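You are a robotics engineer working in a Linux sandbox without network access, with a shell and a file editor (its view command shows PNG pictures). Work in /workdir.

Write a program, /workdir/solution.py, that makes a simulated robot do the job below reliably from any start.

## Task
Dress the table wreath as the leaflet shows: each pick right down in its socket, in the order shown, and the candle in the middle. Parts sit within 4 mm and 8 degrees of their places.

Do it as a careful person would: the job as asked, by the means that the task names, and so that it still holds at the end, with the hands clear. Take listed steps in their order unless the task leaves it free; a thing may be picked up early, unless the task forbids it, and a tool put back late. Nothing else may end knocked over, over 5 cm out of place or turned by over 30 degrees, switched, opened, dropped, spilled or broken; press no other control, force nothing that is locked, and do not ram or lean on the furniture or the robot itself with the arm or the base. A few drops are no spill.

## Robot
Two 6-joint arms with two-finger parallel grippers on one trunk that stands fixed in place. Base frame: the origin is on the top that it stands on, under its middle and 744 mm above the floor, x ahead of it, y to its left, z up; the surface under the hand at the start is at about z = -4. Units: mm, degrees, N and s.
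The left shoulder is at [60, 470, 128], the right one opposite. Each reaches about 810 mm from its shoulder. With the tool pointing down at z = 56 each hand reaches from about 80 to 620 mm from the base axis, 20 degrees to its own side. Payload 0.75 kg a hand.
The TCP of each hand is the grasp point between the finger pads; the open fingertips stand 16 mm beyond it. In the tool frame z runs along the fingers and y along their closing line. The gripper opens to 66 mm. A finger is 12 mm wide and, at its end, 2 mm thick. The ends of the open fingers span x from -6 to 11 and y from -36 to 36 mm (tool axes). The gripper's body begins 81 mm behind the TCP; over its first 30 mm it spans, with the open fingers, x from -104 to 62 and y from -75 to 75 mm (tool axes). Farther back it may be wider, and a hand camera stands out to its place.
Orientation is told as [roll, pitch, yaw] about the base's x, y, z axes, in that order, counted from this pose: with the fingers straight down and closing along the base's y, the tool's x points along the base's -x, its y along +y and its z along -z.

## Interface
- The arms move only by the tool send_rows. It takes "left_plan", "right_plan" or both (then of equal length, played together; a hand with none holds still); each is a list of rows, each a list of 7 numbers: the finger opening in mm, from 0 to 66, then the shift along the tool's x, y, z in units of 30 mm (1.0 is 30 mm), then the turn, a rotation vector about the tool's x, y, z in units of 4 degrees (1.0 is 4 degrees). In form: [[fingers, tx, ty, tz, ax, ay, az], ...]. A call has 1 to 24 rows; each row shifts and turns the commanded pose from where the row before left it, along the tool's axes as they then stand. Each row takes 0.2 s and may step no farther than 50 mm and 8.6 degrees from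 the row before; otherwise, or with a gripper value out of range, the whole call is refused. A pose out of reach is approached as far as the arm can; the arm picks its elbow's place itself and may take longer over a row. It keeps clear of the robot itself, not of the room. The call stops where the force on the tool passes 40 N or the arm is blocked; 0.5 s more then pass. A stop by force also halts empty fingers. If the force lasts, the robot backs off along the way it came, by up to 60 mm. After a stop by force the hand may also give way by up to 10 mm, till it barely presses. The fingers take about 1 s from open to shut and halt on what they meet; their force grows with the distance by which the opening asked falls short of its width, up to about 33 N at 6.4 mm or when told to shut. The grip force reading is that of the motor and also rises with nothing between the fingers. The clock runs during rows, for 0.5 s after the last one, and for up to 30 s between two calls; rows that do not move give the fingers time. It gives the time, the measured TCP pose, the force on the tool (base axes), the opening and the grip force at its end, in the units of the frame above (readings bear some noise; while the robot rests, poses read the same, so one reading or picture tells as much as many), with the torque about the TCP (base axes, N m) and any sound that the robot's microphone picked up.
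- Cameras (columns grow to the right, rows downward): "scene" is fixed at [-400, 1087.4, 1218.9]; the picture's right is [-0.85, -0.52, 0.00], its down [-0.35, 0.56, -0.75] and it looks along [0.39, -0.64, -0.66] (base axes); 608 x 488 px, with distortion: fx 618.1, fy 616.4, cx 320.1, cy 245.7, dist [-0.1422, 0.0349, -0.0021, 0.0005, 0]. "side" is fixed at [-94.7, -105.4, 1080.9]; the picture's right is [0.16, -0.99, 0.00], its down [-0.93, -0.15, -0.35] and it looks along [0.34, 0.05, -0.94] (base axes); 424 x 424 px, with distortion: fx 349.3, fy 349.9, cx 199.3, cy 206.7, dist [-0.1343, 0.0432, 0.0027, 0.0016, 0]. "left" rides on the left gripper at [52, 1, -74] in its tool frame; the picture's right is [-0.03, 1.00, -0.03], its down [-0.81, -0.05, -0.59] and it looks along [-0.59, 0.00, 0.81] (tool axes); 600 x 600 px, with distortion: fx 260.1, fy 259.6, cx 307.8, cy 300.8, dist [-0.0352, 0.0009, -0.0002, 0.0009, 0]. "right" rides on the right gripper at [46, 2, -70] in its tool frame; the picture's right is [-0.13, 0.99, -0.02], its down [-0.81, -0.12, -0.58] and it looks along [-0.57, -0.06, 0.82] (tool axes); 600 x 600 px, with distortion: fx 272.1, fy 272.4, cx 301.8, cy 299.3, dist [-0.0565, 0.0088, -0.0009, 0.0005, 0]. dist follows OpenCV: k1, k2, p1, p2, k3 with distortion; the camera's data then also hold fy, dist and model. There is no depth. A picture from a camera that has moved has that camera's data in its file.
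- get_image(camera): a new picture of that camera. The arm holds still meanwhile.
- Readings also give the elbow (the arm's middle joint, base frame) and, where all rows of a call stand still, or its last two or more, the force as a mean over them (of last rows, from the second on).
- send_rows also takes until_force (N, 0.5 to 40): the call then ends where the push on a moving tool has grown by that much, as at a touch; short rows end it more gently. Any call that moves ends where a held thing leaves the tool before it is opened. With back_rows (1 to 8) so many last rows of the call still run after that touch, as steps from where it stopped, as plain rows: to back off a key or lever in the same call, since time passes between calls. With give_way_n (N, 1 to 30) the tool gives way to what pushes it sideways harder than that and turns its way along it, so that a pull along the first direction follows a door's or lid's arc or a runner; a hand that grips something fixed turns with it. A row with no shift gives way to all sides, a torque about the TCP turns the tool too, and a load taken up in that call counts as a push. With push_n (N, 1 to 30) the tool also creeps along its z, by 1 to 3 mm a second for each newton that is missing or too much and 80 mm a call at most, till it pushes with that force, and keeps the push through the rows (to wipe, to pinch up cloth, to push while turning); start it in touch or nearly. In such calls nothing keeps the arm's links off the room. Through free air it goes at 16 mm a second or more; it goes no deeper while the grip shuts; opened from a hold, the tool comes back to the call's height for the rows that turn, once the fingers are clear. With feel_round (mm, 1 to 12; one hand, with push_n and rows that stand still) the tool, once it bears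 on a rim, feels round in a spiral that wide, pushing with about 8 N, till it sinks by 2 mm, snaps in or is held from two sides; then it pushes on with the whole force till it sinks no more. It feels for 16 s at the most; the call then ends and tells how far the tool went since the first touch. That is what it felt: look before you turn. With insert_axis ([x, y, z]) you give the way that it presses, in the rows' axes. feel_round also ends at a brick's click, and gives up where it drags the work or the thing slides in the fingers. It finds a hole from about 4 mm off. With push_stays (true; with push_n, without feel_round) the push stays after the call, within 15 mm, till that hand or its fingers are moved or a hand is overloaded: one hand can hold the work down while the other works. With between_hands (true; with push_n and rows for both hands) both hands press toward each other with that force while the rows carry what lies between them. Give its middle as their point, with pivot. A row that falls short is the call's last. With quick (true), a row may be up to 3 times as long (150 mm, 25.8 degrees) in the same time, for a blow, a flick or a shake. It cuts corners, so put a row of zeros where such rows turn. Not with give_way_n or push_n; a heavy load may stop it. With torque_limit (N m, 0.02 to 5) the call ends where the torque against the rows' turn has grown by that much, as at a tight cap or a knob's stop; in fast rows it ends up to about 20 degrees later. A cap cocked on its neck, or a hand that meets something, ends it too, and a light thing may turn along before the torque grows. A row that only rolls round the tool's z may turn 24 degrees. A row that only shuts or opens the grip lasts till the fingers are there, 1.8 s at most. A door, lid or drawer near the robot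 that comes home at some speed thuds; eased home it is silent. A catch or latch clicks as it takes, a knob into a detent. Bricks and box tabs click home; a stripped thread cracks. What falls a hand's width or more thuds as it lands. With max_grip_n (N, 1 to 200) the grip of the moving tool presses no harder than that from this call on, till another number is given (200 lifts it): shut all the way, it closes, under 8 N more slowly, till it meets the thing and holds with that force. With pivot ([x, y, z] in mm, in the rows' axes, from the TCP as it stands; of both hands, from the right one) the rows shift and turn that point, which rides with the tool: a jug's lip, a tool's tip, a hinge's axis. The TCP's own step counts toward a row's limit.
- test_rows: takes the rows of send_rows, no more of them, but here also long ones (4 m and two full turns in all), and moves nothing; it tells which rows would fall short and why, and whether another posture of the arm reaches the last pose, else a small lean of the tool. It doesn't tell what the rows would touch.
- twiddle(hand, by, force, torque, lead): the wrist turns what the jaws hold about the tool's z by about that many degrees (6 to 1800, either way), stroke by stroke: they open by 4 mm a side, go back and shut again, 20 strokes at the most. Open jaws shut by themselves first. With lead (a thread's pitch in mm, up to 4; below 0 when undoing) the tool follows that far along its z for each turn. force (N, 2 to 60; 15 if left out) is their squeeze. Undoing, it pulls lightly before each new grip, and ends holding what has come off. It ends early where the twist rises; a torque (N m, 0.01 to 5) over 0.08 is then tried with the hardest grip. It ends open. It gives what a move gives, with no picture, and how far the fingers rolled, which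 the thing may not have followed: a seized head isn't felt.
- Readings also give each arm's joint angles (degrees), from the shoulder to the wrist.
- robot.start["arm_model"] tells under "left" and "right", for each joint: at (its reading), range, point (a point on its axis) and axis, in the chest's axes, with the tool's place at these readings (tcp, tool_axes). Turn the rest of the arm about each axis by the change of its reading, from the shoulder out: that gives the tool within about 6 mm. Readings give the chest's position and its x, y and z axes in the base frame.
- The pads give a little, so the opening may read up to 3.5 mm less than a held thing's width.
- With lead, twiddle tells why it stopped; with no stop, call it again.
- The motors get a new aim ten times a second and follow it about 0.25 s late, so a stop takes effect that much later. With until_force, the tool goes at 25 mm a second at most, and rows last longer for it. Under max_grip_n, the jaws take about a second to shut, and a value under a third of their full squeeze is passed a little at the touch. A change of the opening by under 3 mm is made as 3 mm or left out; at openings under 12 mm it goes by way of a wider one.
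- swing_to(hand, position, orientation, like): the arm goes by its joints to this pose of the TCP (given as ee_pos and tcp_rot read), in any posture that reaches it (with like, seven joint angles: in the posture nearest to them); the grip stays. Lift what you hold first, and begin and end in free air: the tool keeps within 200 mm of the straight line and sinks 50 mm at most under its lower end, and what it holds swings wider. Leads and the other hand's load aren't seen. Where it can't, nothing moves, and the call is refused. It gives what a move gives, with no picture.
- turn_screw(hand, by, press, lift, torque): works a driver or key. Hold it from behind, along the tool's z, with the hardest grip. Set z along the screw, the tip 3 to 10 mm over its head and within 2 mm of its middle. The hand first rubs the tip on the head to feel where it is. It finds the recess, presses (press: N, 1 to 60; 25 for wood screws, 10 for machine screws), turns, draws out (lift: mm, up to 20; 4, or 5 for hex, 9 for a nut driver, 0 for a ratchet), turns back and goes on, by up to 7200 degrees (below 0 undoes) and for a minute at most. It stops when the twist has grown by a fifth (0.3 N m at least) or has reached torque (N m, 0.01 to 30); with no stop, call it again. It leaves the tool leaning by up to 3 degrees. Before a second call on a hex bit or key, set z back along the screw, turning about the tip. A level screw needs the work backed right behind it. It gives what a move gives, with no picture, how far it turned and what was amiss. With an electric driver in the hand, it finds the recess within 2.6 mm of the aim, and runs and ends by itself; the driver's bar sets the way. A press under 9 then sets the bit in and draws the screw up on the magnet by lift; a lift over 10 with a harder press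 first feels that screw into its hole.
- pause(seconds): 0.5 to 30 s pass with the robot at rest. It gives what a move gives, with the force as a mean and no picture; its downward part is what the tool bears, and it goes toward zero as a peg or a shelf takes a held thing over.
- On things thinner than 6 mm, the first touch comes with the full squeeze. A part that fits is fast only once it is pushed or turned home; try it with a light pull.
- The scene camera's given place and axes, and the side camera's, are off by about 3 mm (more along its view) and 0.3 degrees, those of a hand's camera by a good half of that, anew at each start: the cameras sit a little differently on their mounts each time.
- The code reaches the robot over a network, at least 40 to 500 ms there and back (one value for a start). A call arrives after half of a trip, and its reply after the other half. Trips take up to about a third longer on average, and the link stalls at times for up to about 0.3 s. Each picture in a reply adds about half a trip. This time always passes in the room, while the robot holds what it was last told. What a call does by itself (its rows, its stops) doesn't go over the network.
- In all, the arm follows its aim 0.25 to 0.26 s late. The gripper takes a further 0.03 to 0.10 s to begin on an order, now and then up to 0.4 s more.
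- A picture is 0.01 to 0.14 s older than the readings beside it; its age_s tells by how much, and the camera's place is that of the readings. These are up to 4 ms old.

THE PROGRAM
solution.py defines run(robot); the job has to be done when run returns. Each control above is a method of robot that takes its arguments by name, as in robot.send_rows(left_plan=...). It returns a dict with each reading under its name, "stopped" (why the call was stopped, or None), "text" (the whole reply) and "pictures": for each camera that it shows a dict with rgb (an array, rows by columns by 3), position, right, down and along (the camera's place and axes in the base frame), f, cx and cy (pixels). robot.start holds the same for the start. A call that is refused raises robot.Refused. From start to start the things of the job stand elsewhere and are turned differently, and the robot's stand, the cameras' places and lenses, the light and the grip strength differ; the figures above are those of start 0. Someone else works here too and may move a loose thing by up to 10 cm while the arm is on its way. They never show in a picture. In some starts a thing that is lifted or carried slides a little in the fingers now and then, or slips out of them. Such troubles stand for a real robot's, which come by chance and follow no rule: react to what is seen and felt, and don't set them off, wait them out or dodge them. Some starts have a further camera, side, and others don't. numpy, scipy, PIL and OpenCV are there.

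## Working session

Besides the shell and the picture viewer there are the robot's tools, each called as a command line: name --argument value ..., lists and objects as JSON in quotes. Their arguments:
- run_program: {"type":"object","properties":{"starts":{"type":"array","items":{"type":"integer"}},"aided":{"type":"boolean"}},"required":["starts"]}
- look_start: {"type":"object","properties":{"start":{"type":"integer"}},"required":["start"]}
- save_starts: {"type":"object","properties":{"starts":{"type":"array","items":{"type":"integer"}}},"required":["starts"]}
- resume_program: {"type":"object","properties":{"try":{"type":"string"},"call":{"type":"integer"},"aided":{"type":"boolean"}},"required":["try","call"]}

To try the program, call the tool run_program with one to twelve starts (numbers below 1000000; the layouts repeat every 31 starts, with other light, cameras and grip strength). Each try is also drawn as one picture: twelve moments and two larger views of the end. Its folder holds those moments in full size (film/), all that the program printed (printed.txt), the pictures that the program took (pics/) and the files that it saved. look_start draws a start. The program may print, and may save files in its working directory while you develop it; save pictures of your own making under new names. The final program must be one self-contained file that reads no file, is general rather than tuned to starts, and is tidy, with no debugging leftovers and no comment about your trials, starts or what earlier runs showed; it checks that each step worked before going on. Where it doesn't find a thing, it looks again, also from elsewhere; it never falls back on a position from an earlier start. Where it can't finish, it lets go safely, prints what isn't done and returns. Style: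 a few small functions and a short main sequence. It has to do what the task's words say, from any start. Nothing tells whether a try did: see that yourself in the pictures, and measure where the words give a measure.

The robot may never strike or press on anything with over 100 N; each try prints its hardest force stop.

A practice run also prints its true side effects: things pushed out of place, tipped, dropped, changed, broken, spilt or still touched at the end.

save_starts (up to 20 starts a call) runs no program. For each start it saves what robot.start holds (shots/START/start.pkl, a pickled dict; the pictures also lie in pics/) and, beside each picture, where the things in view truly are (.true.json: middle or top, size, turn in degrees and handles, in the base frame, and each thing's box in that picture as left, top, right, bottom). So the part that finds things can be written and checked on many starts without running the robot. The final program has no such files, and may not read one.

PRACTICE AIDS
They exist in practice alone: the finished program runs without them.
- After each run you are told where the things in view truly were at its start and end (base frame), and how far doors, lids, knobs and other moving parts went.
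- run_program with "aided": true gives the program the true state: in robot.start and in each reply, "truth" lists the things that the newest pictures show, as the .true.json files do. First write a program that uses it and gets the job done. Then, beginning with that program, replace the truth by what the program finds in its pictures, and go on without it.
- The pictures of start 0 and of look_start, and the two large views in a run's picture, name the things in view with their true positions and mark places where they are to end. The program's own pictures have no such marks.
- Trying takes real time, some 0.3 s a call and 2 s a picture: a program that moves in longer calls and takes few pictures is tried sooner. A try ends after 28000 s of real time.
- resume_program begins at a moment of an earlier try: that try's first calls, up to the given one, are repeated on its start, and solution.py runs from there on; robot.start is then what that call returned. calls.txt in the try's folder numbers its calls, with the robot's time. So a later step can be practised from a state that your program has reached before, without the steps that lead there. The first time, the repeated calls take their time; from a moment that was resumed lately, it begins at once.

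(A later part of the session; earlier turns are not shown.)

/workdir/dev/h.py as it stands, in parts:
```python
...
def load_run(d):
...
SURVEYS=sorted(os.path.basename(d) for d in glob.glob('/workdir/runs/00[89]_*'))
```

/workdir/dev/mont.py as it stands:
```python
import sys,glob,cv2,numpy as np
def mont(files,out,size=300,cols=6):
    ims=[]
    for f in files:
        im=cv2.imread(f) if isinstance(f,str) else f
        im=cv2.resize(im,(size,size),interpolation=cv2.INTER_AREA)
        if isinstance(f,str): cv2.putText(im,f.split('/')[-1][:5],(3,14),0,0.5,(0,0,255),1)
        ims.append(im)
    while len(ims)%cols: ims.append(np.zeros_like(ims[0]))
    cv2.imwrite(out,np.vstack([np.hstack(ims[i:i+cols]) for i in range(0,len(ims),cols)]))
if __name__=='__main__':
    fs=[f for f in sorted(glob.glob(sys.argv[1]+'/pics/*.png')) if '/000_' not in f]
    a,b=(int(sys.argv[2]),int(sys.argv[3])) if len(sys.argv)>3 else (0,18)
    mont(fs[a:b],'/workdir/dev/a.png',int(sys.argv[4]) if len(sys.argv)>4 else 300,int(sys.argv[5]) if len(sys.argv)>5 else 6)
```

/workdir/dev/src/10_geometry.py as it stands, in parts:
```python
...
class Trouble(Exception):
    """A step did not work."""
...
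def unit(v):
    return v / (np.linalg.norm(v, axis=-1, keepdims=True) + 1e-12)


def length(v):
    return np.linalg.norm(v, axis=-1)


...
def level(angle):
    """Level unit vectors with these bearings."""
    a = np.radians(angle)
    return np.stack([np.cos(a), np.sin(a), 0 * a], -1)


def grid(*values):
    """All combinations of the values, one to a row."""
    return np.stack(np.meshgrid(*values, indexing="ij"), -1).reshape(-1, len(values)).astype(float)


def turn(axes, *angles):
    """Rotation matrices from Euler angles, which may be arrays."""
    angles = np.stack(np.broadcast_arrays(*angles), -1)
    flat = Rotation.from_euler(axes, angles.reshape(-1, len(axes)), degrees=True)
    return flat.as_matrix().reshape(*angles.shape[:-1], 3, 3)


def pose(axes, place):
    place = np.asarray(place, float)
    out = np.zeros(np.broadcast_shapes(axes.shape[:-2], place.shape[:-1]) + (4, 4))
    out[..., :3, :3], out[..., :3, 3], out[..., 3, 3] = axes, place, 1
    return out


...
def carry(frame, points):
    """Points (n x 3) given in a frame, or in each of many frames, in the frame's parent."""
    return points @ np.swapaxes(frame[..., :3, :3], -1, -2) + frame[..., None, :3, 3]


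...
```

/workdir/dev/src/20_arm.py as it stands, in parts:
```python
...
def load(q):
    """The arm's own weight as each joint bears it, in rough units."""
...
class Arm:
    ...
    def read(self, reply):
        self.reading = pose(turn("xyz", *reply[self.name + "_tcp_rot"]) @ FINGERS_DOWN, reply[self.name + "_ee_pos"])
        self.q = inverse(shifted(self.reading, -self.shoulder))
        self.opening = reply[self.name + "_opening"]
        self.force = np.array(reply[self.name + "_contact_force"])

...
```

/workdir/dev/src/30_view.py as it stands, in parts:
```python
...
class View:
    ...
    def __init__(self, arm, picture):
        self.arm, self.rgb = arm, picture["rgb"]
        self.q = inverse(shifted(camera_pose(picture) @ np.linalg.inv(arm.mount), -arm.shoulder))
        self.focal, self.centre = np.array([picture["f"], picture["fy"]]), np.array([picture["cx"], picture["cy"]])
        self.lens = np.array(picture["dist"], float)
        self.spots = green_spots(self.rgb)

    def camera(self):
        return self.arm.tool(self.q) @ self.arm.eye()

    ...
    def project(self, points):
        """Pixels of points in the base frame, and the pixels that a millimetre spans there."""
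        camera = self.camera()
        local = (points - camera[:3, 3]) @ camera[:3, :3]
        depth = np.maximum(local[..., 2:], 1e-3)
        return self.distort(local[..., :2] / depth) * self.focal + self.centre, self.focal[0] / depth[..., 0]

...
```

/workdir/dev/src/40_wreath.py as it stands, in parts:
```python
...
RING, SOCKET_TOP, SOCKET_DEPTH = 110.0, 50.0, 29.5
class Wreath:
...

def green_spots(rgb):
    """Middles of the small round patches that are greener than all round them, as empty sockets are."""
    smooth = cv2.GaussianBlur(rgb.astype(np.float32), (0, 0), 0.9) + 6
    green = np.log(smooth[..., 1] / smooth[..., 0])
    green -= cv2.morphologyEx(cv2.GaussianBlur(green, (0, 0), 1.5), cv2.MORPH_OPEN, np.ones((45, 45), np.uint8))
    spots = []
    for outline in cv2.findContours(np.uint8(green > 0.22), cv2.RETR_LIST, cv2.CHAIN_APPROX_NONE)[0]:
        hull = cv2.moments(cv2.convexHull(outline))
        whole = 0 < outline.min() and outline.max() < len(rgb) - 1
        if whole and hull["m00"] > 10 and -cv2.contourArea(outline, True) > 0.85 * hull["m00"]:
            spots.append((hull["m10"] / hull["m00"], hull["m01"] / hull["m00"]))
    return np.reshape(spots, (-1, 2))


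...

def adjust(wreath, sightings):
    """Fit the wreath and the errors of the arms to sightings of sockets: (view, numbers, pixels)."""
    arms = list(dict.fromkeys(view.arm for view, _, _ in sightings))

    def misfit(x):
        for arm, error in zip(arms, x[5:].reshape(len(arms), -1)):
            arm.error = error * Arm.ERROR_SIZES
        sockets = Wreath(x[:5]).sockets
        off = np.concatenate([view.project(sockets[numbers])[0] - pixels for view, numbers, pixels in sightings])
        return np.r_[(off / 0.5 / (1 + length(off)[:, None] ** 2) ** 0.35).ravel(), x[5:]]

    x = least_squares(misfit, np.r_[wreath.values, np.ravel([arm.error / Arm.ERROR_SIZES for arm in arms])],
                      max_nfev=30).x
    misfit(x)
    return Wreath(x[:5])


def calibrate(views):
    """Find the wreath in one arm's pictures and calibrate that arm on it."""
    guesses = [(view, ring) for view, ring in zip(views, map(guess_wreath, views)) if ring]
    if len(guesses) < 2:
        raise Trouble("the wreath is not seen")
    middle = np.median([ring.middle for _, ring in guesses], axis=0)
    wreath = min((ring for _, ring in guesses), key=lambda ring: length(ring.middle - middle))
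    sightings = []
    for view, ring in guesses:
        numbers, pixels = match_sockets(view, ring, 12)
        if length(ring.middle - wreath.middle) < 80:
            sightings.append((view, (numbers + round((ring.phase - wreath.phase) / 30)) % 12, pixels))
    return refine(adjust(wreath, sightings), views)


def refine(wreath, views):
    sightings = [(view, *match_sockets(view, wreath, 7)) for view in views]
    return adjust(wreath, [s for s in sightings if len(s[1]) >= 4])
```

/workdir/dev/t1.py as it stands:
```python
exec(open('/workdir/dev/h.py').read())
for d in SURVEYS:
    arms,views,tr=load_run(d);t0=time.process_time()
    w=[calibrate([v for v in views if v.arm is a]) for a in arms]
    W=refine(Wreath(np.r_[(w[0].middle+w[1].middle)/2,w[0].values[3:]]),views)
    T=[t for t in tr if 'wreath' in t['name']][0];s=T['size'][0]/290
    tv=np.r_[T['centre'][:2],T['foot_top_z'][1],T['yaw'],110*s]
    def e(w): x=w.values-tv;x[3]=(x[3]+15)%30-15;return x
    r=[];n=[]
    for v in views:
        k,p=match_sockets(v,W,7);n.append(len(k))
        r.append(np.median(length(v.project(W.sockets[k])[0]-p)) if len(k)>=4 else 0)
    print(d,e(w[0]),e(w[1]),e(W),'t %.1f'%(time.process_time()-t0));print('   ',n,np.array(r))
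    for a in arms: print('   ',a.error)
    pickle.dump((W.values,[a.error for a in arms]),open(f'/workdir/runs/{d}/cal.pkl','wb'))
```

View /workdir/dev/a.png

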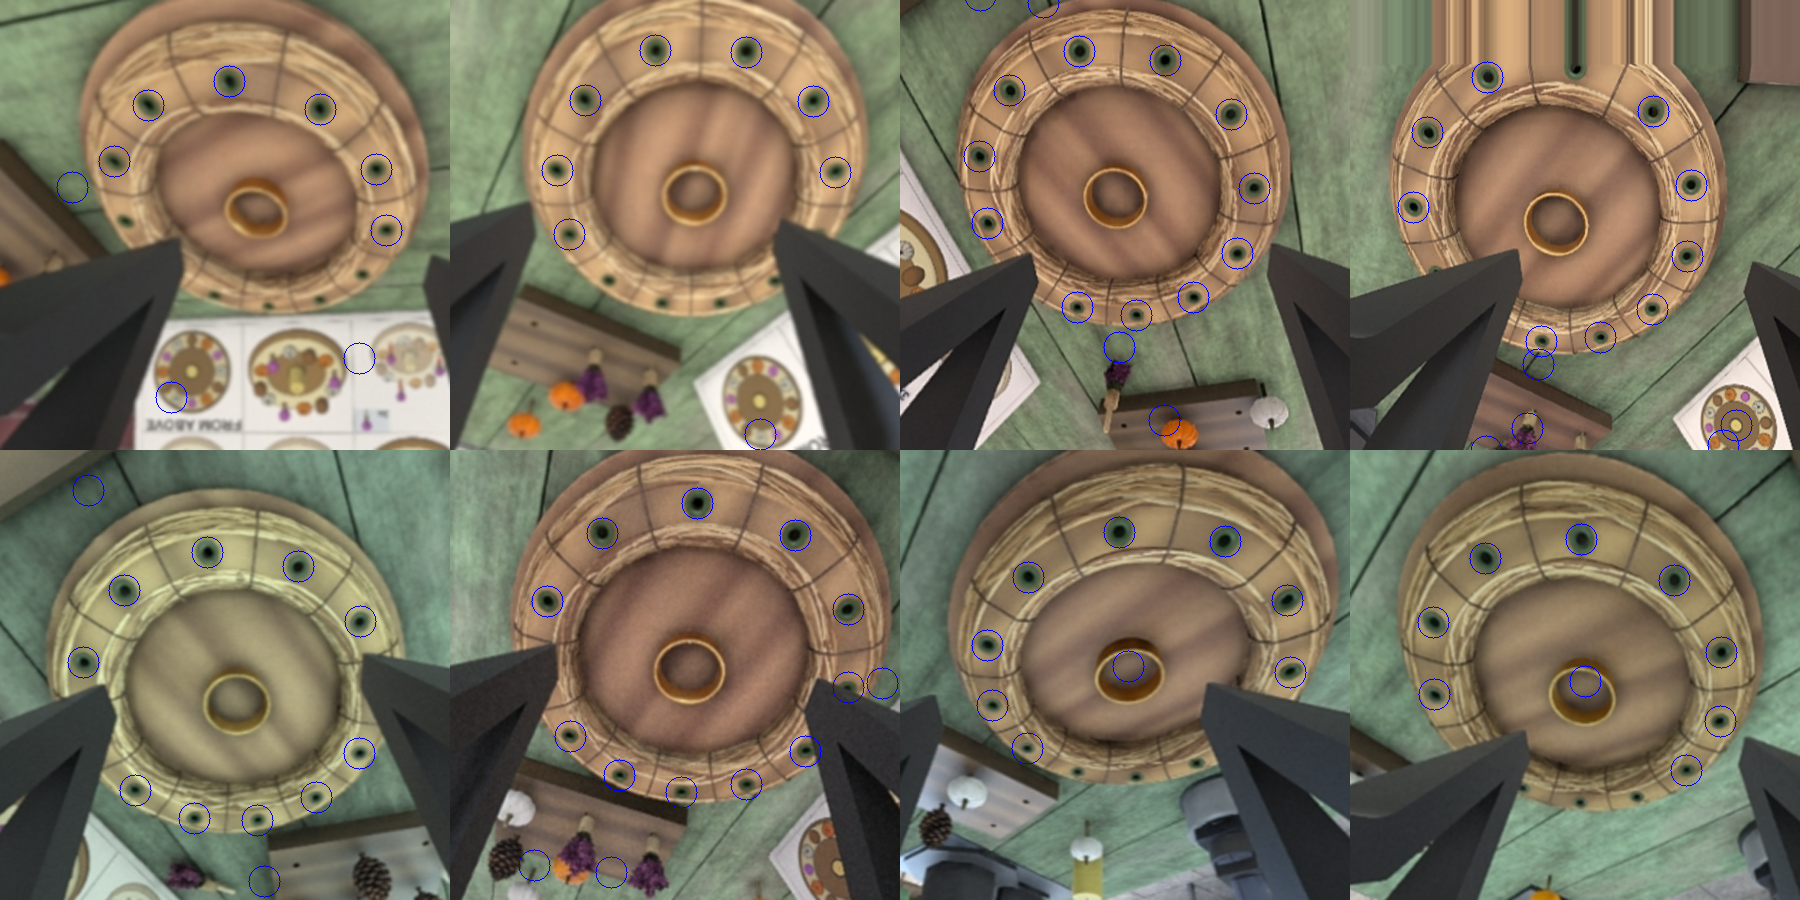

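```bash
cd /workdir && python3 - <<'E'
p='/workdir/dev/src/30_view.py';s=open(p).read()
s=s.replace('''        self.spots = green_spots(self.rgb)
''','')
s+='''
    def sample(self, image, points, outside=0):
        """What an image the size of this picture holds at a table (rows x columns x 3) of points."""
        pixels = np.float32(self.project(points)[0])
        return cv2.remap(image, pixels, None, cv2.INTER_LINEAR, borderValue=[outside] * 4)
'''
s=s.replace('''self.arm, self.rgb = arm, picture["rgb"]''','''self.arm, self.rgb = arm, np.float32(picture["rgb"])''')
open(p,'w').write(s)
p='/workdir/dev/src/10_geometry.py';s=open(p).read()
s=s.replace('''def turn(''','''def patch(middle, reach, step=1.0):
    """A level square of points (rows x columns x 3) round a middle."""
    steps = np.arange(-reach, reach + step / 2, step)
    return middle + grid(steps, steps, [0]).reshape(len(steps), -1, 3)


def turn(''',1)
open(p,'w').write(s)
p='/workdir/dev/src/40_wreath.py';s=open(p).read()
a=s.index('def green_spots');b=s.index('def adjust')
s=s[:a]+'''def socket_spots(view, middle, reach):
    """Places level with a middle, and within reach of it, that look like empty sockets: dark green discs."""
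    points = patch(middle, reach)
    flat = view.sample(view.rgb, points) + 5
    disc = np.float32(np.clip((8.5 - length(patch(0, 11))) / 3, 0, 1))
    likeness = np.pad(cv2.matchTemplate(-flat[..., 0], disc, cv2.TM_CCOEFF_NORMED), 11)
    greener = cv2.filter2D(np.log(flat[..., 1] / flat[..., 0]), -1, disc / disc.sum() - (1 - disc) / (1 - disc).sum())
    spots = []
    for i, j in np.argwhere((likeness == cv2.dilate(likeness, np.ones((9, 9)))) & (likeness > 0.8) & (greener > 0.1)):
        before, after = likeness[[i - 1, i], [j, j - 1]], likeness[[i + 1, i], [j, j + 1]]
        spots.append(points[i, j] + np.r_[(after - before) / (4 * likeness[i, j] - 2 * (before + after) + 1e-9), 0])
    return np.reshape(spots, (-1, 3))


def match_sockets(spots, wreath, within):
    """The numbers of the sockets that have a spot within so many mm, and those spots."""
    gaps = length(wreath.sockets[:, None] - spots)
    numbers, chosen = np.nonzero(gaps == gaps.min(1, keepdims=True, initial=within))
    return numbers, spots[chosen]


def sight_sockets(view, wreath, within=7):
    numbers, spots = match_sockets(socket_spots(view, wreath.middle, 140 + within), wreath, within)
    return view, numbers, view.project(spots)[0]


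def guess_wreath(view):
    """The ring of twelve that takes in most of a picture's socket-like spots, or None."""
    spots = socket_spots(view, np.array([350, 0, SOCKET_TOP]), 340)
    flat = spots @ [1, 1j, 0]
    spokes = (flat[:, None] - flat) / (np.exp(2j * np.pi / 3) - 1)
    rings = [Wreath([middle.real, middle.imag, SOCKET_TOP, np.angle(spoke, deg=True), abs(spoke)])
             for middle, spoke in zip((flat - spokes).ravel(), spokes.ravel()) if 0.75 < abs(spoke) / RING < 1.3]
    counts = [len(match_sockets(spots, ring, 12)[0]) for ring in rings]
    return rings[np.argmax(counts)] if max(counts, default=0) >= 7 else None


'''+s[b:]
s=s.replace("numbers, pixels = match_sockets(view, ring, 12)","_, numbers, pixels = sight_sockets(view, ring, 12)")
s=s.replace("[(view, *match_sockets(view, wreath, 7)) for view in views]","[sight_sockets(view, wreath) for view in views]")
open(p,'w').write(s)
E
sed -i 's/k,p=match_sockets(v,W,7)/_,k,p=sight_sockets(v,W)/; s/    for a in arms: print.*/    print("   ",arms[0].error[:6],arms[1].error[:6])/' dev/t1.py; python3 dev/t1.py
```

```text
008_start0 [1.8  1.77 0.   0.65 0.07] [-4.11  5.48 -1.71  1.11 -0.02] [ 0.71  2.51 -0.91  0.54  0.03] t 6.8
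    [7, 3, 4, 10, 9, 10, 10, 11, 5, 12, 2, 3, 9, 8, 11, 11, 12, 5] [0.17 0.   0.31 0.2  0.31 0.29 0.27 0.26 0.2  0.15 0.   0.   0.2  0.3  0.21 0.2  0.17 0.25]
    [-0.1   0.06 -0.14  0.63  0.01 -0.31] [-0.58 -0.13  0.44  2.48 -0.66 -1.44]
008_start1 [ 5.19 -3.72 -0.63 -1.08 -0.33] [ 5.98  0.13 -0.53 -0.42 -0.16] [ 8.38 -1.96 -0.7  -0.73 -0.22] t 6.4
    [0, 5, 6, 6, 8, 10, 12, 5, 4, 8, 3, 8, 8, 11, 11, 12, 11, 6] [0.   0.32 0.22 0.29 0.28 0.19 0.22 0.23 0.18 0.21 0.   0.29 0.13 0.23 0.2  0.28 0.21 0.21]
    [ 0.35 -0.18 -0.29 -1.86 -2.52  0.42] [-0.31  0.36 -0.11 -0.01 -1.59 -4.67]
008_start2 [-2.91  1.89 -1.38  0.32 -0.11] [ 6.11 -1.26 -1.25 -0.24  0.24] [-0.48  1.72 -1.25  0.57  0.11] t 6.5
    [6, 3, 3, 12, 9, 10, 9, 10, 7, 12, 2, 4, 9, 9, 11, 11, 10, 8] [0.1  0.   0.   0.11 0.21 0.17 0.25 0.2  0.19 0.17 0.   0.2  0.24 0.33 0.4  0.32 0.2  0.4 ]
    [ 0.26  0.18  0.02  0.72  1.51 -0.95] [ 0.82  0.12  0.23 -1.   -1.53 -5.93]
008_start3 [-0.07 -1.83 -0.51 -0.35  0.16] [  6.95 -11.98  -0.48  -1.83   0.14] [-2.38 -4.86 -0.55 -0.65  0.21] t 6.4
    [4, 2, 4, 8, 10, 10, 11, 11, 3, 12, 3, 5, 7, 11, 11, 11, 12, 5] [0.27 0.   0.21 0.18 0.25 0.22 0.34 0.26 0.   0.25 0.   0.34 0.28 0.32 0.36 0.27 0.33 0.23]
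    [-0.3  -0.06  0.01 -0.57 -0.63 -2.05] [ 1.22 -0.03  0.45 -5.17  0.73 -2.24]
009_start12 [ 5.45  2.97  0.15 -0.18  0.05] [ 2.99 -7.19 -0.73 -1.48  0.02] [-0.77 -2.67 -0.49 -0.88  0.07] t 7.2
    [12, 2, 5, 6, 10, 10, 8, 9, 0, 10, 2, 7, 9, 10, 11, 6, 10, 2] [0.15 0.   0.62 0.25 0.47 0.26 0.42 0.21 0.   0.2  0.   0.64 0.14 0.18 0.2  0.17 0.17 0.  ]
    [-0.68  0.08 -0.05  0.84 -1.18 -3.24] [ 0.56  0.54 -0.52 -3.11  1.85 -0.01]Traceback (most recent call last):
  File "/workdir/dev/t1.py", line 5, in <module>
    W=refine(Wreath(np.r_[(w[0].middle+w[1].middle)/2,w[0].values[3:]]),views)
  File "/workdir/dev/src/40_wreath.py", line 87, in refine
    return adjust(wreath, [s for s in sightings if len(s[1]) >= 4])
  File "/workdir/dev/src/40_wreath.py", line 64, in adjust
    x = least_squares(misfit, np.r_[wreath.values, np.ravel([arm.error / Arm.ERROR_SIZES for arm in arms])],
        ~~~~~~~~~~~~~^^^^^^^^^^^^^^^^^^^^^^^^^^^^^^^^^^^^^^^^^^^^^^^^^^^^^^^^^^^^^^^^^^^^^^^^^^^^^^^^^^^^^^^
                      max_nfev=30).x
                      ^^^^^^^^^^^^
    return func(*args, **kwargs)
    vector_fun = VectorFunction(
        fun_wrapped,
    ...<6 lines>...
        workers=workers
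    )
    self._update_fun()
    ~~~~~~~~~~~~~~~~^^
    self.f = self.fun_wrapped(xp_copy(self.x))
             ~~~~~~~~~~~~~~~~^^^^^^^^^^^^^^^^^
    return np.atleast_1d(self.fun(x))
                         ~~~~~~~~^^^
    return self.f(x, *self.args, **self.kwargs)
           ~~~~~~^^^^^^^^^^^^^^^^^^^^^^^^^^^^^^
  File "/workdir/dev/src/40_wreath.py", line 58, in misfit
    for arm, error in zip(arms, x[5:].reshape(len(arms), -1)):
                                ~~~~~~~~~~~~~^^^^^^^^^^^^^^^
ValueError: cannot reshape array of size 0 into shape (0,newaxis)
```

```bash
cd /workdir && python3 - <<'E'
p='/workdir/dev/src/40_wreath.py';s=open(p).read()
a=s.index('def calibrate')
s=s[:a]+'''def combine(guesses, within):
    """Fit one wreath to pairs of a view and the wreath as that view puts it."""
    middle = np.median([ring.middle for _, ring in guesses], axis=0)
    wreath = min((ring for _, ring in guesses), key=lambda ring: length(ring.middle - middle))
    sightings = []
    for view, ring in guesses:
        _, numbers, pixels = sight_sockets(view, ring, within)
        if len(numbers) >= 4 and length(ring.middle - wreath.middle) < 80:
            sightings.append((view, (numbers + round((ring.phase - wreath.phase) / 30)) % 12, pixels))
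    return adjust(wreath, sightings)


def calibrate(views):
    """Find the wreath, and calibrate the arms on it: first each by itself, then both together."""
    rings = {}
    for arm in dict.fromkeys(view.arm for view in views):
        guesses = [(view, ring) for view in views if view.arm is arm and (ring := guess_wreath(view))]
        if len(guesses) < 2:
            raise Trouble("the wreath is not seen")
        rings[arm] = combine(guesses, 12)
    return combine([(view, rings[view.arm]) for view in views], 7)
'''
open(p,'w').write(s)
E
cat > dev/t1.py <<'E'
exec(open('/workdir/dev/h.py').read())
for d in SURVEYS:
    arms,views,tr=load_run(d);t0=time.process_time()
    W=calibrate(views)
    T=[t for t in tr if 'wreath' in t['name']][0];s=T['size'][0]/290
    tv=np.r_[T['centre'][:2],T['foot_top_z'][1],T['yaw'],110*s]
    def e(w): x=w.values-tv;x[3]=(x[3]+15)%30-15;return x
    r=[];n=[]
    for v in views:
        _,k,p=sight_sockets(v,W);n.append(len(k))
        r.append(np.median(length(v.project(W.sockets[k])[0]-p)) if len(k)>=4 else 0)
    print(d,e(W),'table',round(W.table-T['foot_top_z'][0],1),'t %.1f'%(time.process_time()-t0),sum(n),np.round(max(r),2),arms[0].error[:6],arms[1].error[:6])
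    pickle.dump((W.values,[a.error for a in arms]),open(f'/workdir/runs/{d}/cal.pkl','wb'))
E
python3 dev/t1.py
cat >> dev/h.py <<'E'
def load_cal(d):
    arms,views,tr=load_run(d);w,es=pickle.load(open(f'/workdir/runs/{d}/cal.pkl','rb'))
    for a,e in zip(arms,es): a.error=e
    return arms,views,tr,Wreath(w)
E
```

```text
008_start0 [ 0.66  2.5  -0.85  0.54  0.02] table -1.0 t 5.7 142 0.3 [-0.11  0.07 -0.18  0.63  0.03 -0.32] [-0.58 -0.13  0.44  2.48 -0.66 -1.44]
008_start1 [ 8.38 -1.94 -0.7  -0.73 -0.22] table -0.9 t 5.3 134 0.35 [ 0.36 -0.18 -0.27 -1.86 -2.53  0.43] [-0.32  0.35 -0.1  -0.   -1.6  -4.67]
008_start2 [-0.47  1.73 -1.21  0.57  0.12] table -1.3 t 6.7 145 0.4 [ 0.27  0.18 -0.    0.72  1.53 -0.95] [ 0.82  0.13  0.21 -1.   -1.53 -5.93]
008_start3 [-2.38 -4.84 -0.5  -0.64  0.16] table -0.4 t 5.4 140 0.37 [-0.3  -0.06 -0.04 -0.57 -0.6  -2.05] [ 1.18 -0.01  0.61 -5.14  0.72 -2.25]
009_start12 [-1.1  -2.51 -0.33 -0.9   0.04] table -0.3 t 6.1 129 0.56 [-0.71  0.05 -0.08  0.85 -1.16 -3.25] [ 0.57  0.51 -0.43 -3.07  1.81  0.01]
009_start15 [ 2.56  0.37  0.04  0.55 -0.13] table -0.2 t 5.9 141 0.59 [ 1.07  0.04  0.09 -2.09  0.34 -2.48] [ 1.13  0.02 -0.24 -2.13 -1.56  1.07]
009_start20 [ 4.49  1.33 -0.99  0.17  0.13] table -0.7 t 5.8 140 0.61 [ 0.99  0.2  -0.34 -2.1   0.56  2.37] [ 0.5   0.21 -0.18 -0.41 -1.7   1.31]
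009_start23 [ 0.6   3.08 -1.36  1.03  0.29] table -1.7 t 7.1 140 0.64 [ 0.28  0.28  0.2   0.93  0.83 -0.93] [ 0.81  0.12 -0.24 -0.51 -1.41  1.44]
009_start27 [-2.78 -5.21  0.56 -0.96  0.25] table 0.2 t 6.0 132 0.36 [-1.78  0.37 -0.72  1.04 -1.97  0.55] [-1.78  0.21 -0.24  1.14  5.29 -1.46]
009_start5 [-3.35 -0.2  -1.64 -0.01  0.14] table -1.6 t 6.1 150 0.32 [ 0.95  0.06 -0.19 -1.78  2.06  0.47] [ 2.58  0.11 -0.18 -6.34 -0.47  2.62]
009_start7 [-6.39  1.96 -0.63 -0.49  0.2 ] table -0.3 t 5.6 127 0.43 [-1.07  0.    0.3   3.2   1.27 -2.25] [-0.82 -0.67  0.46  2.36  1.2  -1.25]
009_start8 [ 3.29  3.99 -0.07  0.65  0.15] table -0.4 t 5.1 128 0.31 [-0.14  0.42 -0.31  3.47  1.61  4.64] [ 2.22  0.64 -0.86 -3.98 -2.33 -3.74]
```

```bash
cd /workdir && cat >> dev/h.py <<'E'
def to_mine(tr,W):
    T=[t for t in tr if 'wreath' in t['name']][0]
    R=turn('z',(W.phase-T['yaw']+15)%30-15)
    return pose(R,W.middle-R@np.r_[T['centre'][:2],T['foot_top_z'][1]])
E
cat > dev/t3.py <<'E'
exec(open('/workdir/dev/h.py').read())
import matplotlib; matplotlib.use('Agg')
E
python3 dev/t3.py; cat > dev/t3.py <<'E'
exec(open('/workdir/dev/h.py').read())
ims=[]
for d in ['008_start3','009_start27','009_start15','009_start8']:
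    arms,views,tr,W=load_cal(d)
    pts=patch(np.array([300,0,W.table+27*W.scale]),600,1.5)[130:670][::-1,::-1]
    st=[]
    for v in views:
        px,k=v.project(pts)
        im=v.sample(v.rgb,pts,np.nan);im[(px[...,1]>260)|(k<0.35)]=np.nan
        im=im/np.nanmedian(im.reshape(-1,3),0)*[100,125,95];st.append(im)
    ims.append(np.clip(np.nan_to_num(np.nanmedian(st,0)),0,255)[...,::-1])
cv2.imwrite('/workdir/dev/a.png',np.vstack([np.hstack(ims[:2]),np.hstack(ims[2:])]))
E
python3 dev/t3.py 2>&1 | tail -3
```

```text
/workdir/dev/t3.py:11: RuntimeWarning: All-NaN slice encountered
  ims.append(np.clip(np.nan_to_num(np.nanmedian(st,0)),0,255)[...,::-1])
[ WARN:0@11.931] global loadsave.cpp:1063 imwrite_ Unsupported depth image for selected encoder is fallbacked to CV_8U.Traceback (most recent call last):
  File "/workdir/dev/t3.py", line 2, in <module>
    import matplotlib; matplotlib.use('Agg')
    ^^^^^^^^^^^^^^^^^
ModuleNotFoundError: No module named 'matplotlib'
```

View /workdir/dev/a.png

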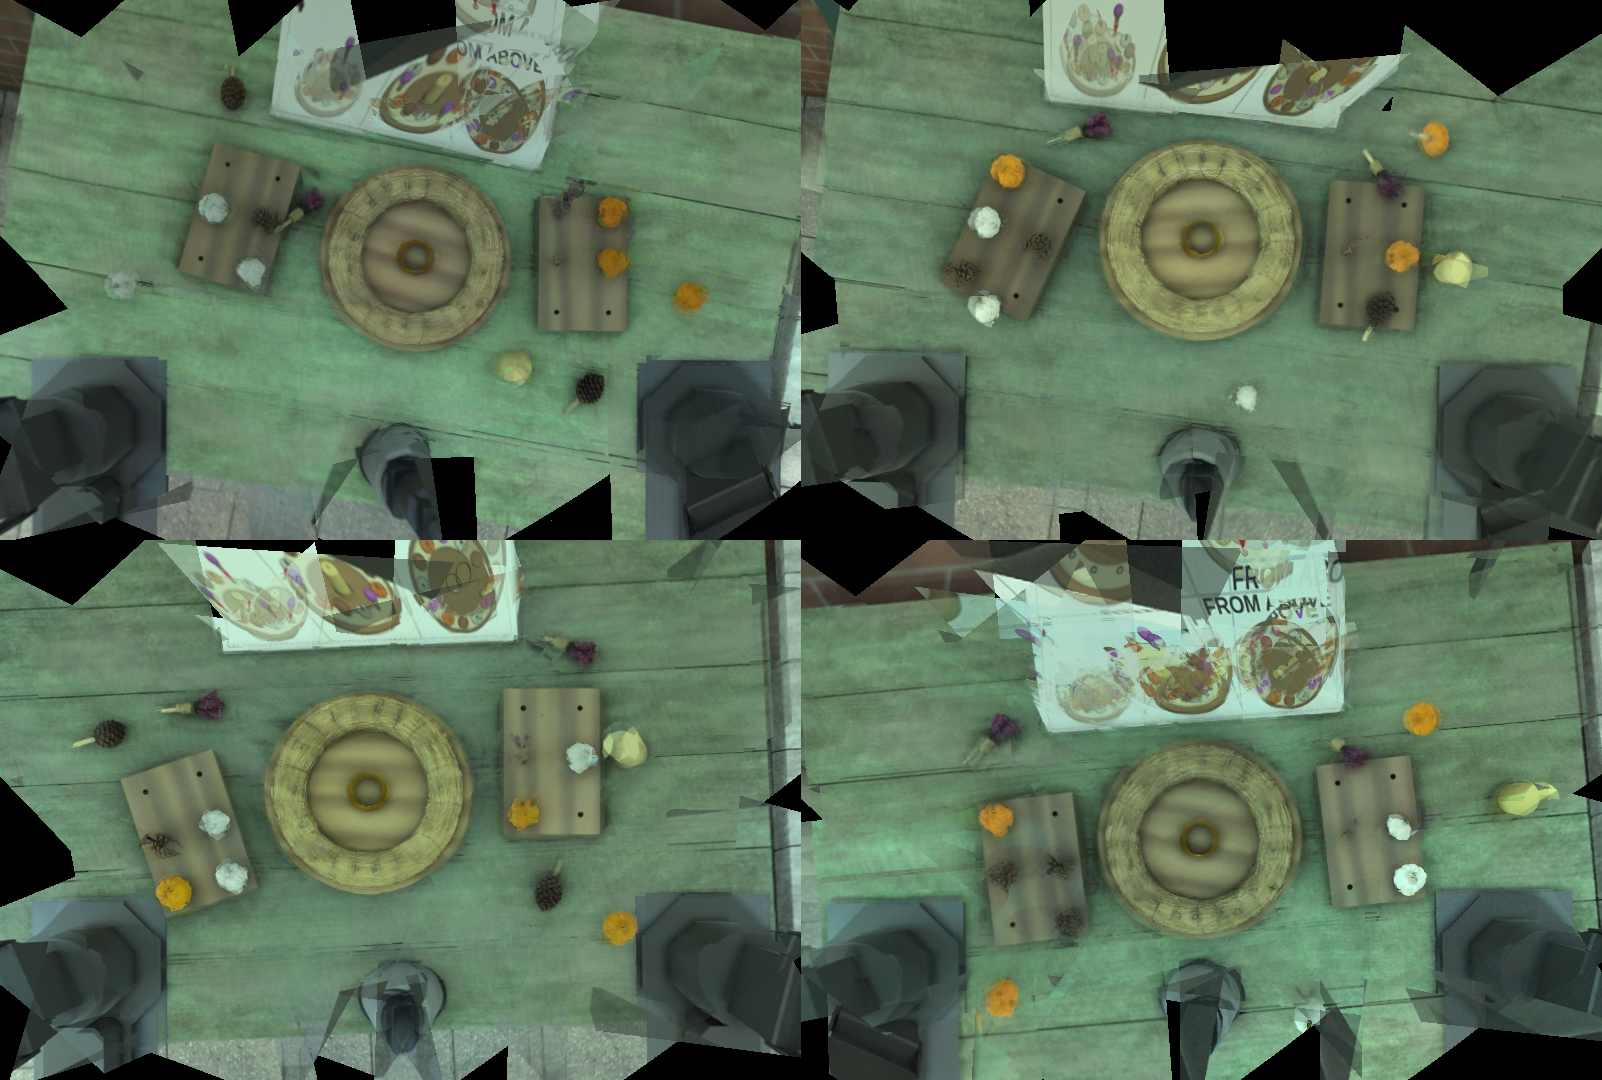

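```bash
cd /workdir && cat > dev/t4.py <<'E'
exec(open('/workdir/dev/h.py').read())
rng=np.random.default_rng(0)
S={}
HEAD={'pumpkin':(44.5,14),'gourd':(44,13),'pine':(55,13),'heather':(80,10),'pillar':(50,14)}
for d in SURVEYS:
    arms,views,tr,W=load_cal(d);M=to_mine(tr,W);s=W.scale
    tabs=[]
    for v in views:
        im=cv2.GaussianBlur(v.rgb,(0,0),1.0)+4
        pts=patch(np.array([280,0,W.table]),480,8)[25:95];px,k=v.project(pts)
        ok=(px[...,1]<250)&(px.min(-1)>2)&(px.max(-1)<597)&(k>0.4)
        c=np.log(v.sample(im,pts)[ok]+1e-3);g=c@[-.5,1,-.5];c=c[g>0.6*np.percentile(g,90)]
        tab=np.median(c,0);tabs.append(tab)
        L=np.log(im)-tab
        eye=v.camera()[:3,3]
        heads=[]
        for t in tr:
            n=t['name'].split()[0]
            if n in HEAD:
                p=np.r_[t['centre'][:2],t['foot_top_z'][0]+HEAD[n][0]*s] if t['tilt']<10 else np.array(t['centre'])
                heads.append((n,carry(M,p[None])[0],t['tilt']<10))
        def clear(p,me=None,r=42):
            u=unit(p-eye)
            return all(h is me or length(np.cross(h[1]-eye,u))>r+(0 if h[2] and h[0]!='pillar' else 25) or (h[1]-eye)@u>length(p-eye)+20 for h in heads)
        def add(n,p,r):
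            c,k=v.project(p)
            if k<0.55 or c[1]>250 or c.min()<15 or c.max()>585: return
            q=c+r*k*level(rng.uniform(0,360,10))[:,:2]*np.sqrt(rng.uniform(0,1,(10,1)));q=np.clip(q.round().astype(int),0,599)
            S.setdefault(n,[]).append(np.c_[L[q[:,1],q[:,0]],np.full(10,SURVEYS.index(d)),np.tile(tab,(10,1))])
        for h in heads:
            if h[2] and clear(h[1],h): add(h[0],h[1],HEAD[h[0]][1])
        for t in tr:
            if 'holder' in t['name']:
                for _ in range(8):
                    p=carry(M,(np.r_[t['centre'][:2],t['foot_top_z'][1]]+turn('z',t['yaw'])@(rng.uniform(-.42,.42,3)*t['size']*[1,1,0]))[None])[0]
                    if clear(p): add('holder',p,3)
        for a in range(0,12,3):
            add('straw',W.middle+110*s*level(W.phase+30*a+15),10)
        for p in pts[ok][rng.choice(ok.sum(),10)]:
            if clear(p) and all(length(carry(M,np.array([t['centre']]))[0]-p)>200 for t in tr if 'holder' in t['name'] or 'wreath' in t['name']) and p[0]<430 and not(p[0]<180 and abs(p[1])>330) and length(p)>100: add('table',p,10)
    tabs=np.array(tabs);ch=np.c_[tabs[:,0]-tabs[:,1],tabs[:,2]-tabs[:,1],tabs[:,1]]
    print(d,ch[:9].mean(0),ch[:9].std(0),ch[9:].mean(0),ch[9:].std(0))
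S={n:np.vstack(x) for n,x in S.items()};pickle.dump(S,open('/workdir/dev/cols.pkl','wb'))
COL={'pumpkin':(0,140,255),'gourd':(255,255,255),'pine':(0,0,255),'heather':(255,0,255),'pillar':(0,255,255),'holder':(255,120,0),'straw':(120,160,160),'table':(0,200,0)}
im=np.zeros((700,1600,3),np.uint8)
for n,x in S.items():
    f=np.c_[x[:,0]-x[:,1],x[:,2]-x[:,1],x[:,:3].max(1)];print(n,len(x),np.percentile(f,[5,50,95],axis=0).T.ravel())
allp=[(n,r) for n,x in S.items() for r in x[rng.choice(len(x),1200)]]
for i in rng.permutation(len(allp)):
    n,r=allp[i];u,w,l=r[0]-r[1],r[2]-r[1],r[0]
    cv2.circle(im,(int(100+u*500),int(250-w*230)),1,COL[n],-1);cv2.circle(im,(int(900+u*500),int(270-l*200)),1,COL[n],-1)
cv2.imwrite('/workdir/dev/a.png',im)
E
python3 dev/t4.py
```

```text
008_start0 [-0.07 -0.12  4.78] [0.01 0.02 0.08] [-0.11 -0.21  4.76] [0.02 0.03 0.04]
008_start1 [-0.11 -0.24  5.02] [0.   0.   0.06] [-0.08 -0.23  4.91] [0.01 0.01 0.05]
008_start2 [-0.1  -0.15  4.74] [0.01 0.02 0.04] [-0.19 -0.13  4.85] [0.01 0.01 0.05]
008_start3 [-0.14 -0.23  5.08] [0.01 0.01 0.06] [-0.15 -0.22  5.  ] [0.01 0.01 0.06]
009_start12 [-0.07 -0.26  4.95] [0.03 0.02 0.07] [-0.06 -0.17  4.84] [0.01 0.01 0.07]
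009_start15 [-0.06 -0.29  4.78] [0.04 0.04 0.06] [-0.03 -0.2   4.89] [0.01 0.02 0.04]
009_start20 [-0.11 -0.16  4.93] [0.01 0.   0.09] [-0.1  -0.19  4.98] [0.01 0.01 0.04]
009_start23 [-0.04 -0.17  4.95] [0.   0.   0.05] [-0.07 -0.24  5.01] [0.   0.   0.05]
009_start27 [-0.15 -0.19  4.87] [0.01 0.02 0.04] [-0.18 -0.17  4.96] [0.01 0.02 0.06]
009_start5 [-0.13 -0.15  4.89] [0.   0.   0.06] [-0.18 -0.17  5.09] [0.01 0.01 0.05]
009_start7 [-0.1  -0.22  4.97] [0.01 0.01 0.08] [-0.08 -0.21  4.82] [0.   0.01 0.03]
009_start8 [-0.13 -0.14  4.91] [0.01 0.01 0.06] [-0.12 -0.21  4.82] [0.02 0.02 0.04]
pumpkin 1300 [ 0.43  0.58  0.75 -2.31 -1.   -0.54 -0.06  0.48  0.7 ]
pine 1030 [ 0.24  0.32  0.44 -0.09  0.04  0.14 -1.32 -0.75 -0.34]
holder 3120 [ 0.19  0.25  0.32 -0.04  0.04  0.1  -0.25  0.04  0.28]
table 2990 [-0.05 -0.01  0.06 -0.01  0.01  0.07 -0.1   0.08  0.2 ]
heather 940 [ 0.48  0.68  0.88  0.41  0.58  0.77 -0.99 -0.45 -0.01]
straw 3260 [ 0.18  0.3   0.36 -0.18 -0.11 -0.02 -0.04  0.25  0.47]
pillar 370 [ 0.14  0.22  0.27 -0.3  -0.13 -0.08  0.27  0.55  0.76]
gourd 1360 [ 0.06  0.12  0.15 -0.02  0.15  0.2  -0.12  0.48  0.73]
```

View /workdir/dev/a.png

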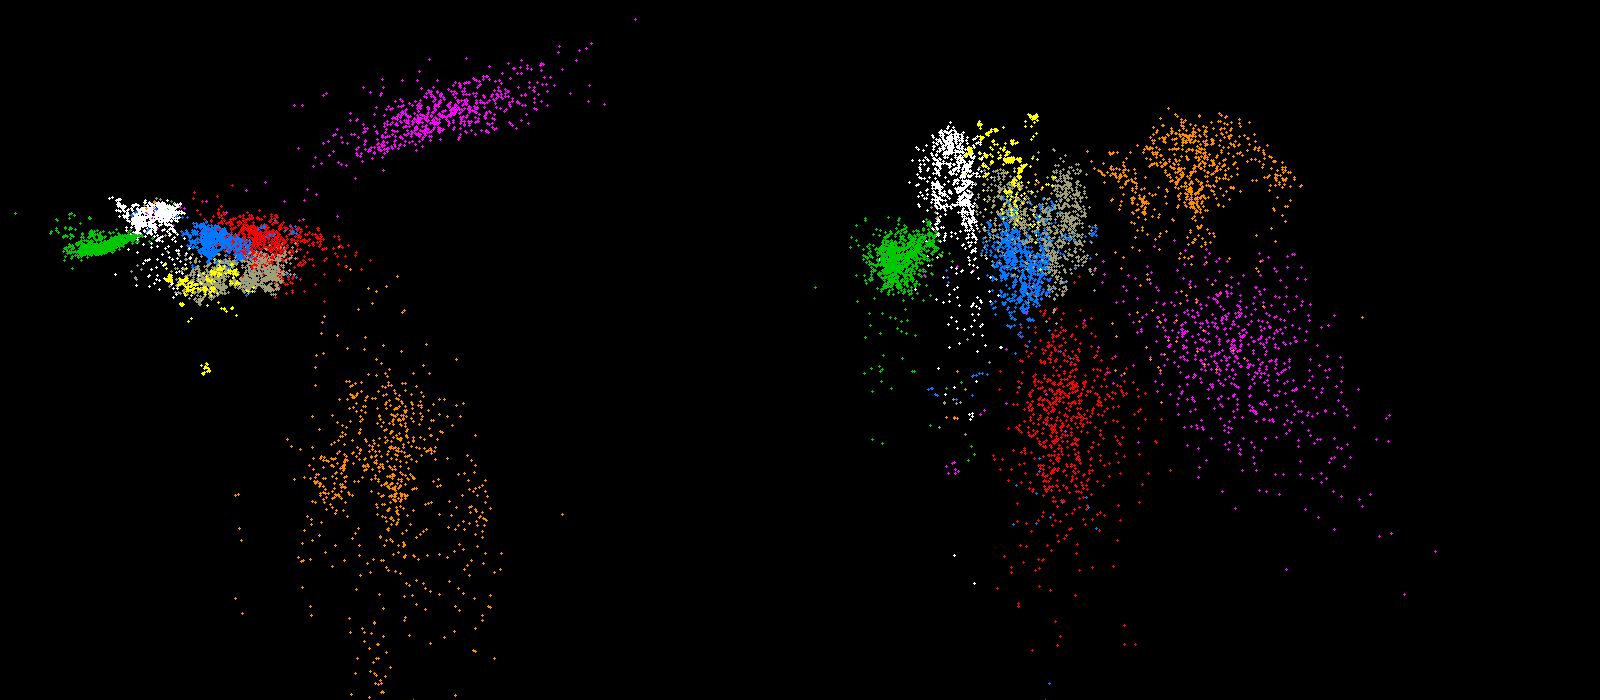

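```bash
cd /workdir && python3 - <<'E'
import pickle,glob,sys
sys.path.insert(0,'dev')
from mont import mont
for d in ['006_start3','007_start3']:
    L=pickle.load(open(f'runs/{d}/log.pkl','rb'))
    fs=[f for f in sorted(glob.glob(f'runs/{d}/pics/*.png')) if '/000_' not in f]
    print(d,[(f.split('/')[-1][:5],l[0]) for f,l in zip(fs,L)])
E
```

```text
006_start3 [('008_l', 'gripper'), ('010_l', 'gripper'), ('013_l', 'gripper'), ('015_l', 'gripper'), ('021_r', 'gripper'), ('023_r', 'gripper'), ('030_r', 'base'), ('033_r', 'mast'), ('046_r', 'held'), ('052_r', 'own'), ('056_l', 'show'), ('086_r', 'done'), ('098_r', 'held'), ('102_r', 'own'), ('105_l', 'show'), ('135_r', 'done'), ('147_l', 'held'), ('151_l', 'own'), ('154_r', 'show'), ('172_l', 'done'), ('180_l', 'held'), ('183_l', 'own'), ('186_r', 'show'), ('205_l', 'done')]
007_start3 []
```

```bash
cd /workdir && ls runs/007_start3/pics/*.png | wc -l; python3 - <<'E'
import pickle,glob,sys
sys.path.insert(0,'dev')
from mont import mont
import cv2
fs=[glob.glob(f'runs/006_start3/pics/{n}*.png')[0] for n in ['046_r','098_r','147_l','180_l','052_r','102_r','151_l','183_l']]
mont([cv2.imread(f)[40:490,75:525] for f in fs],'dev/a.png',450,4)
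E
```

```text
4
```

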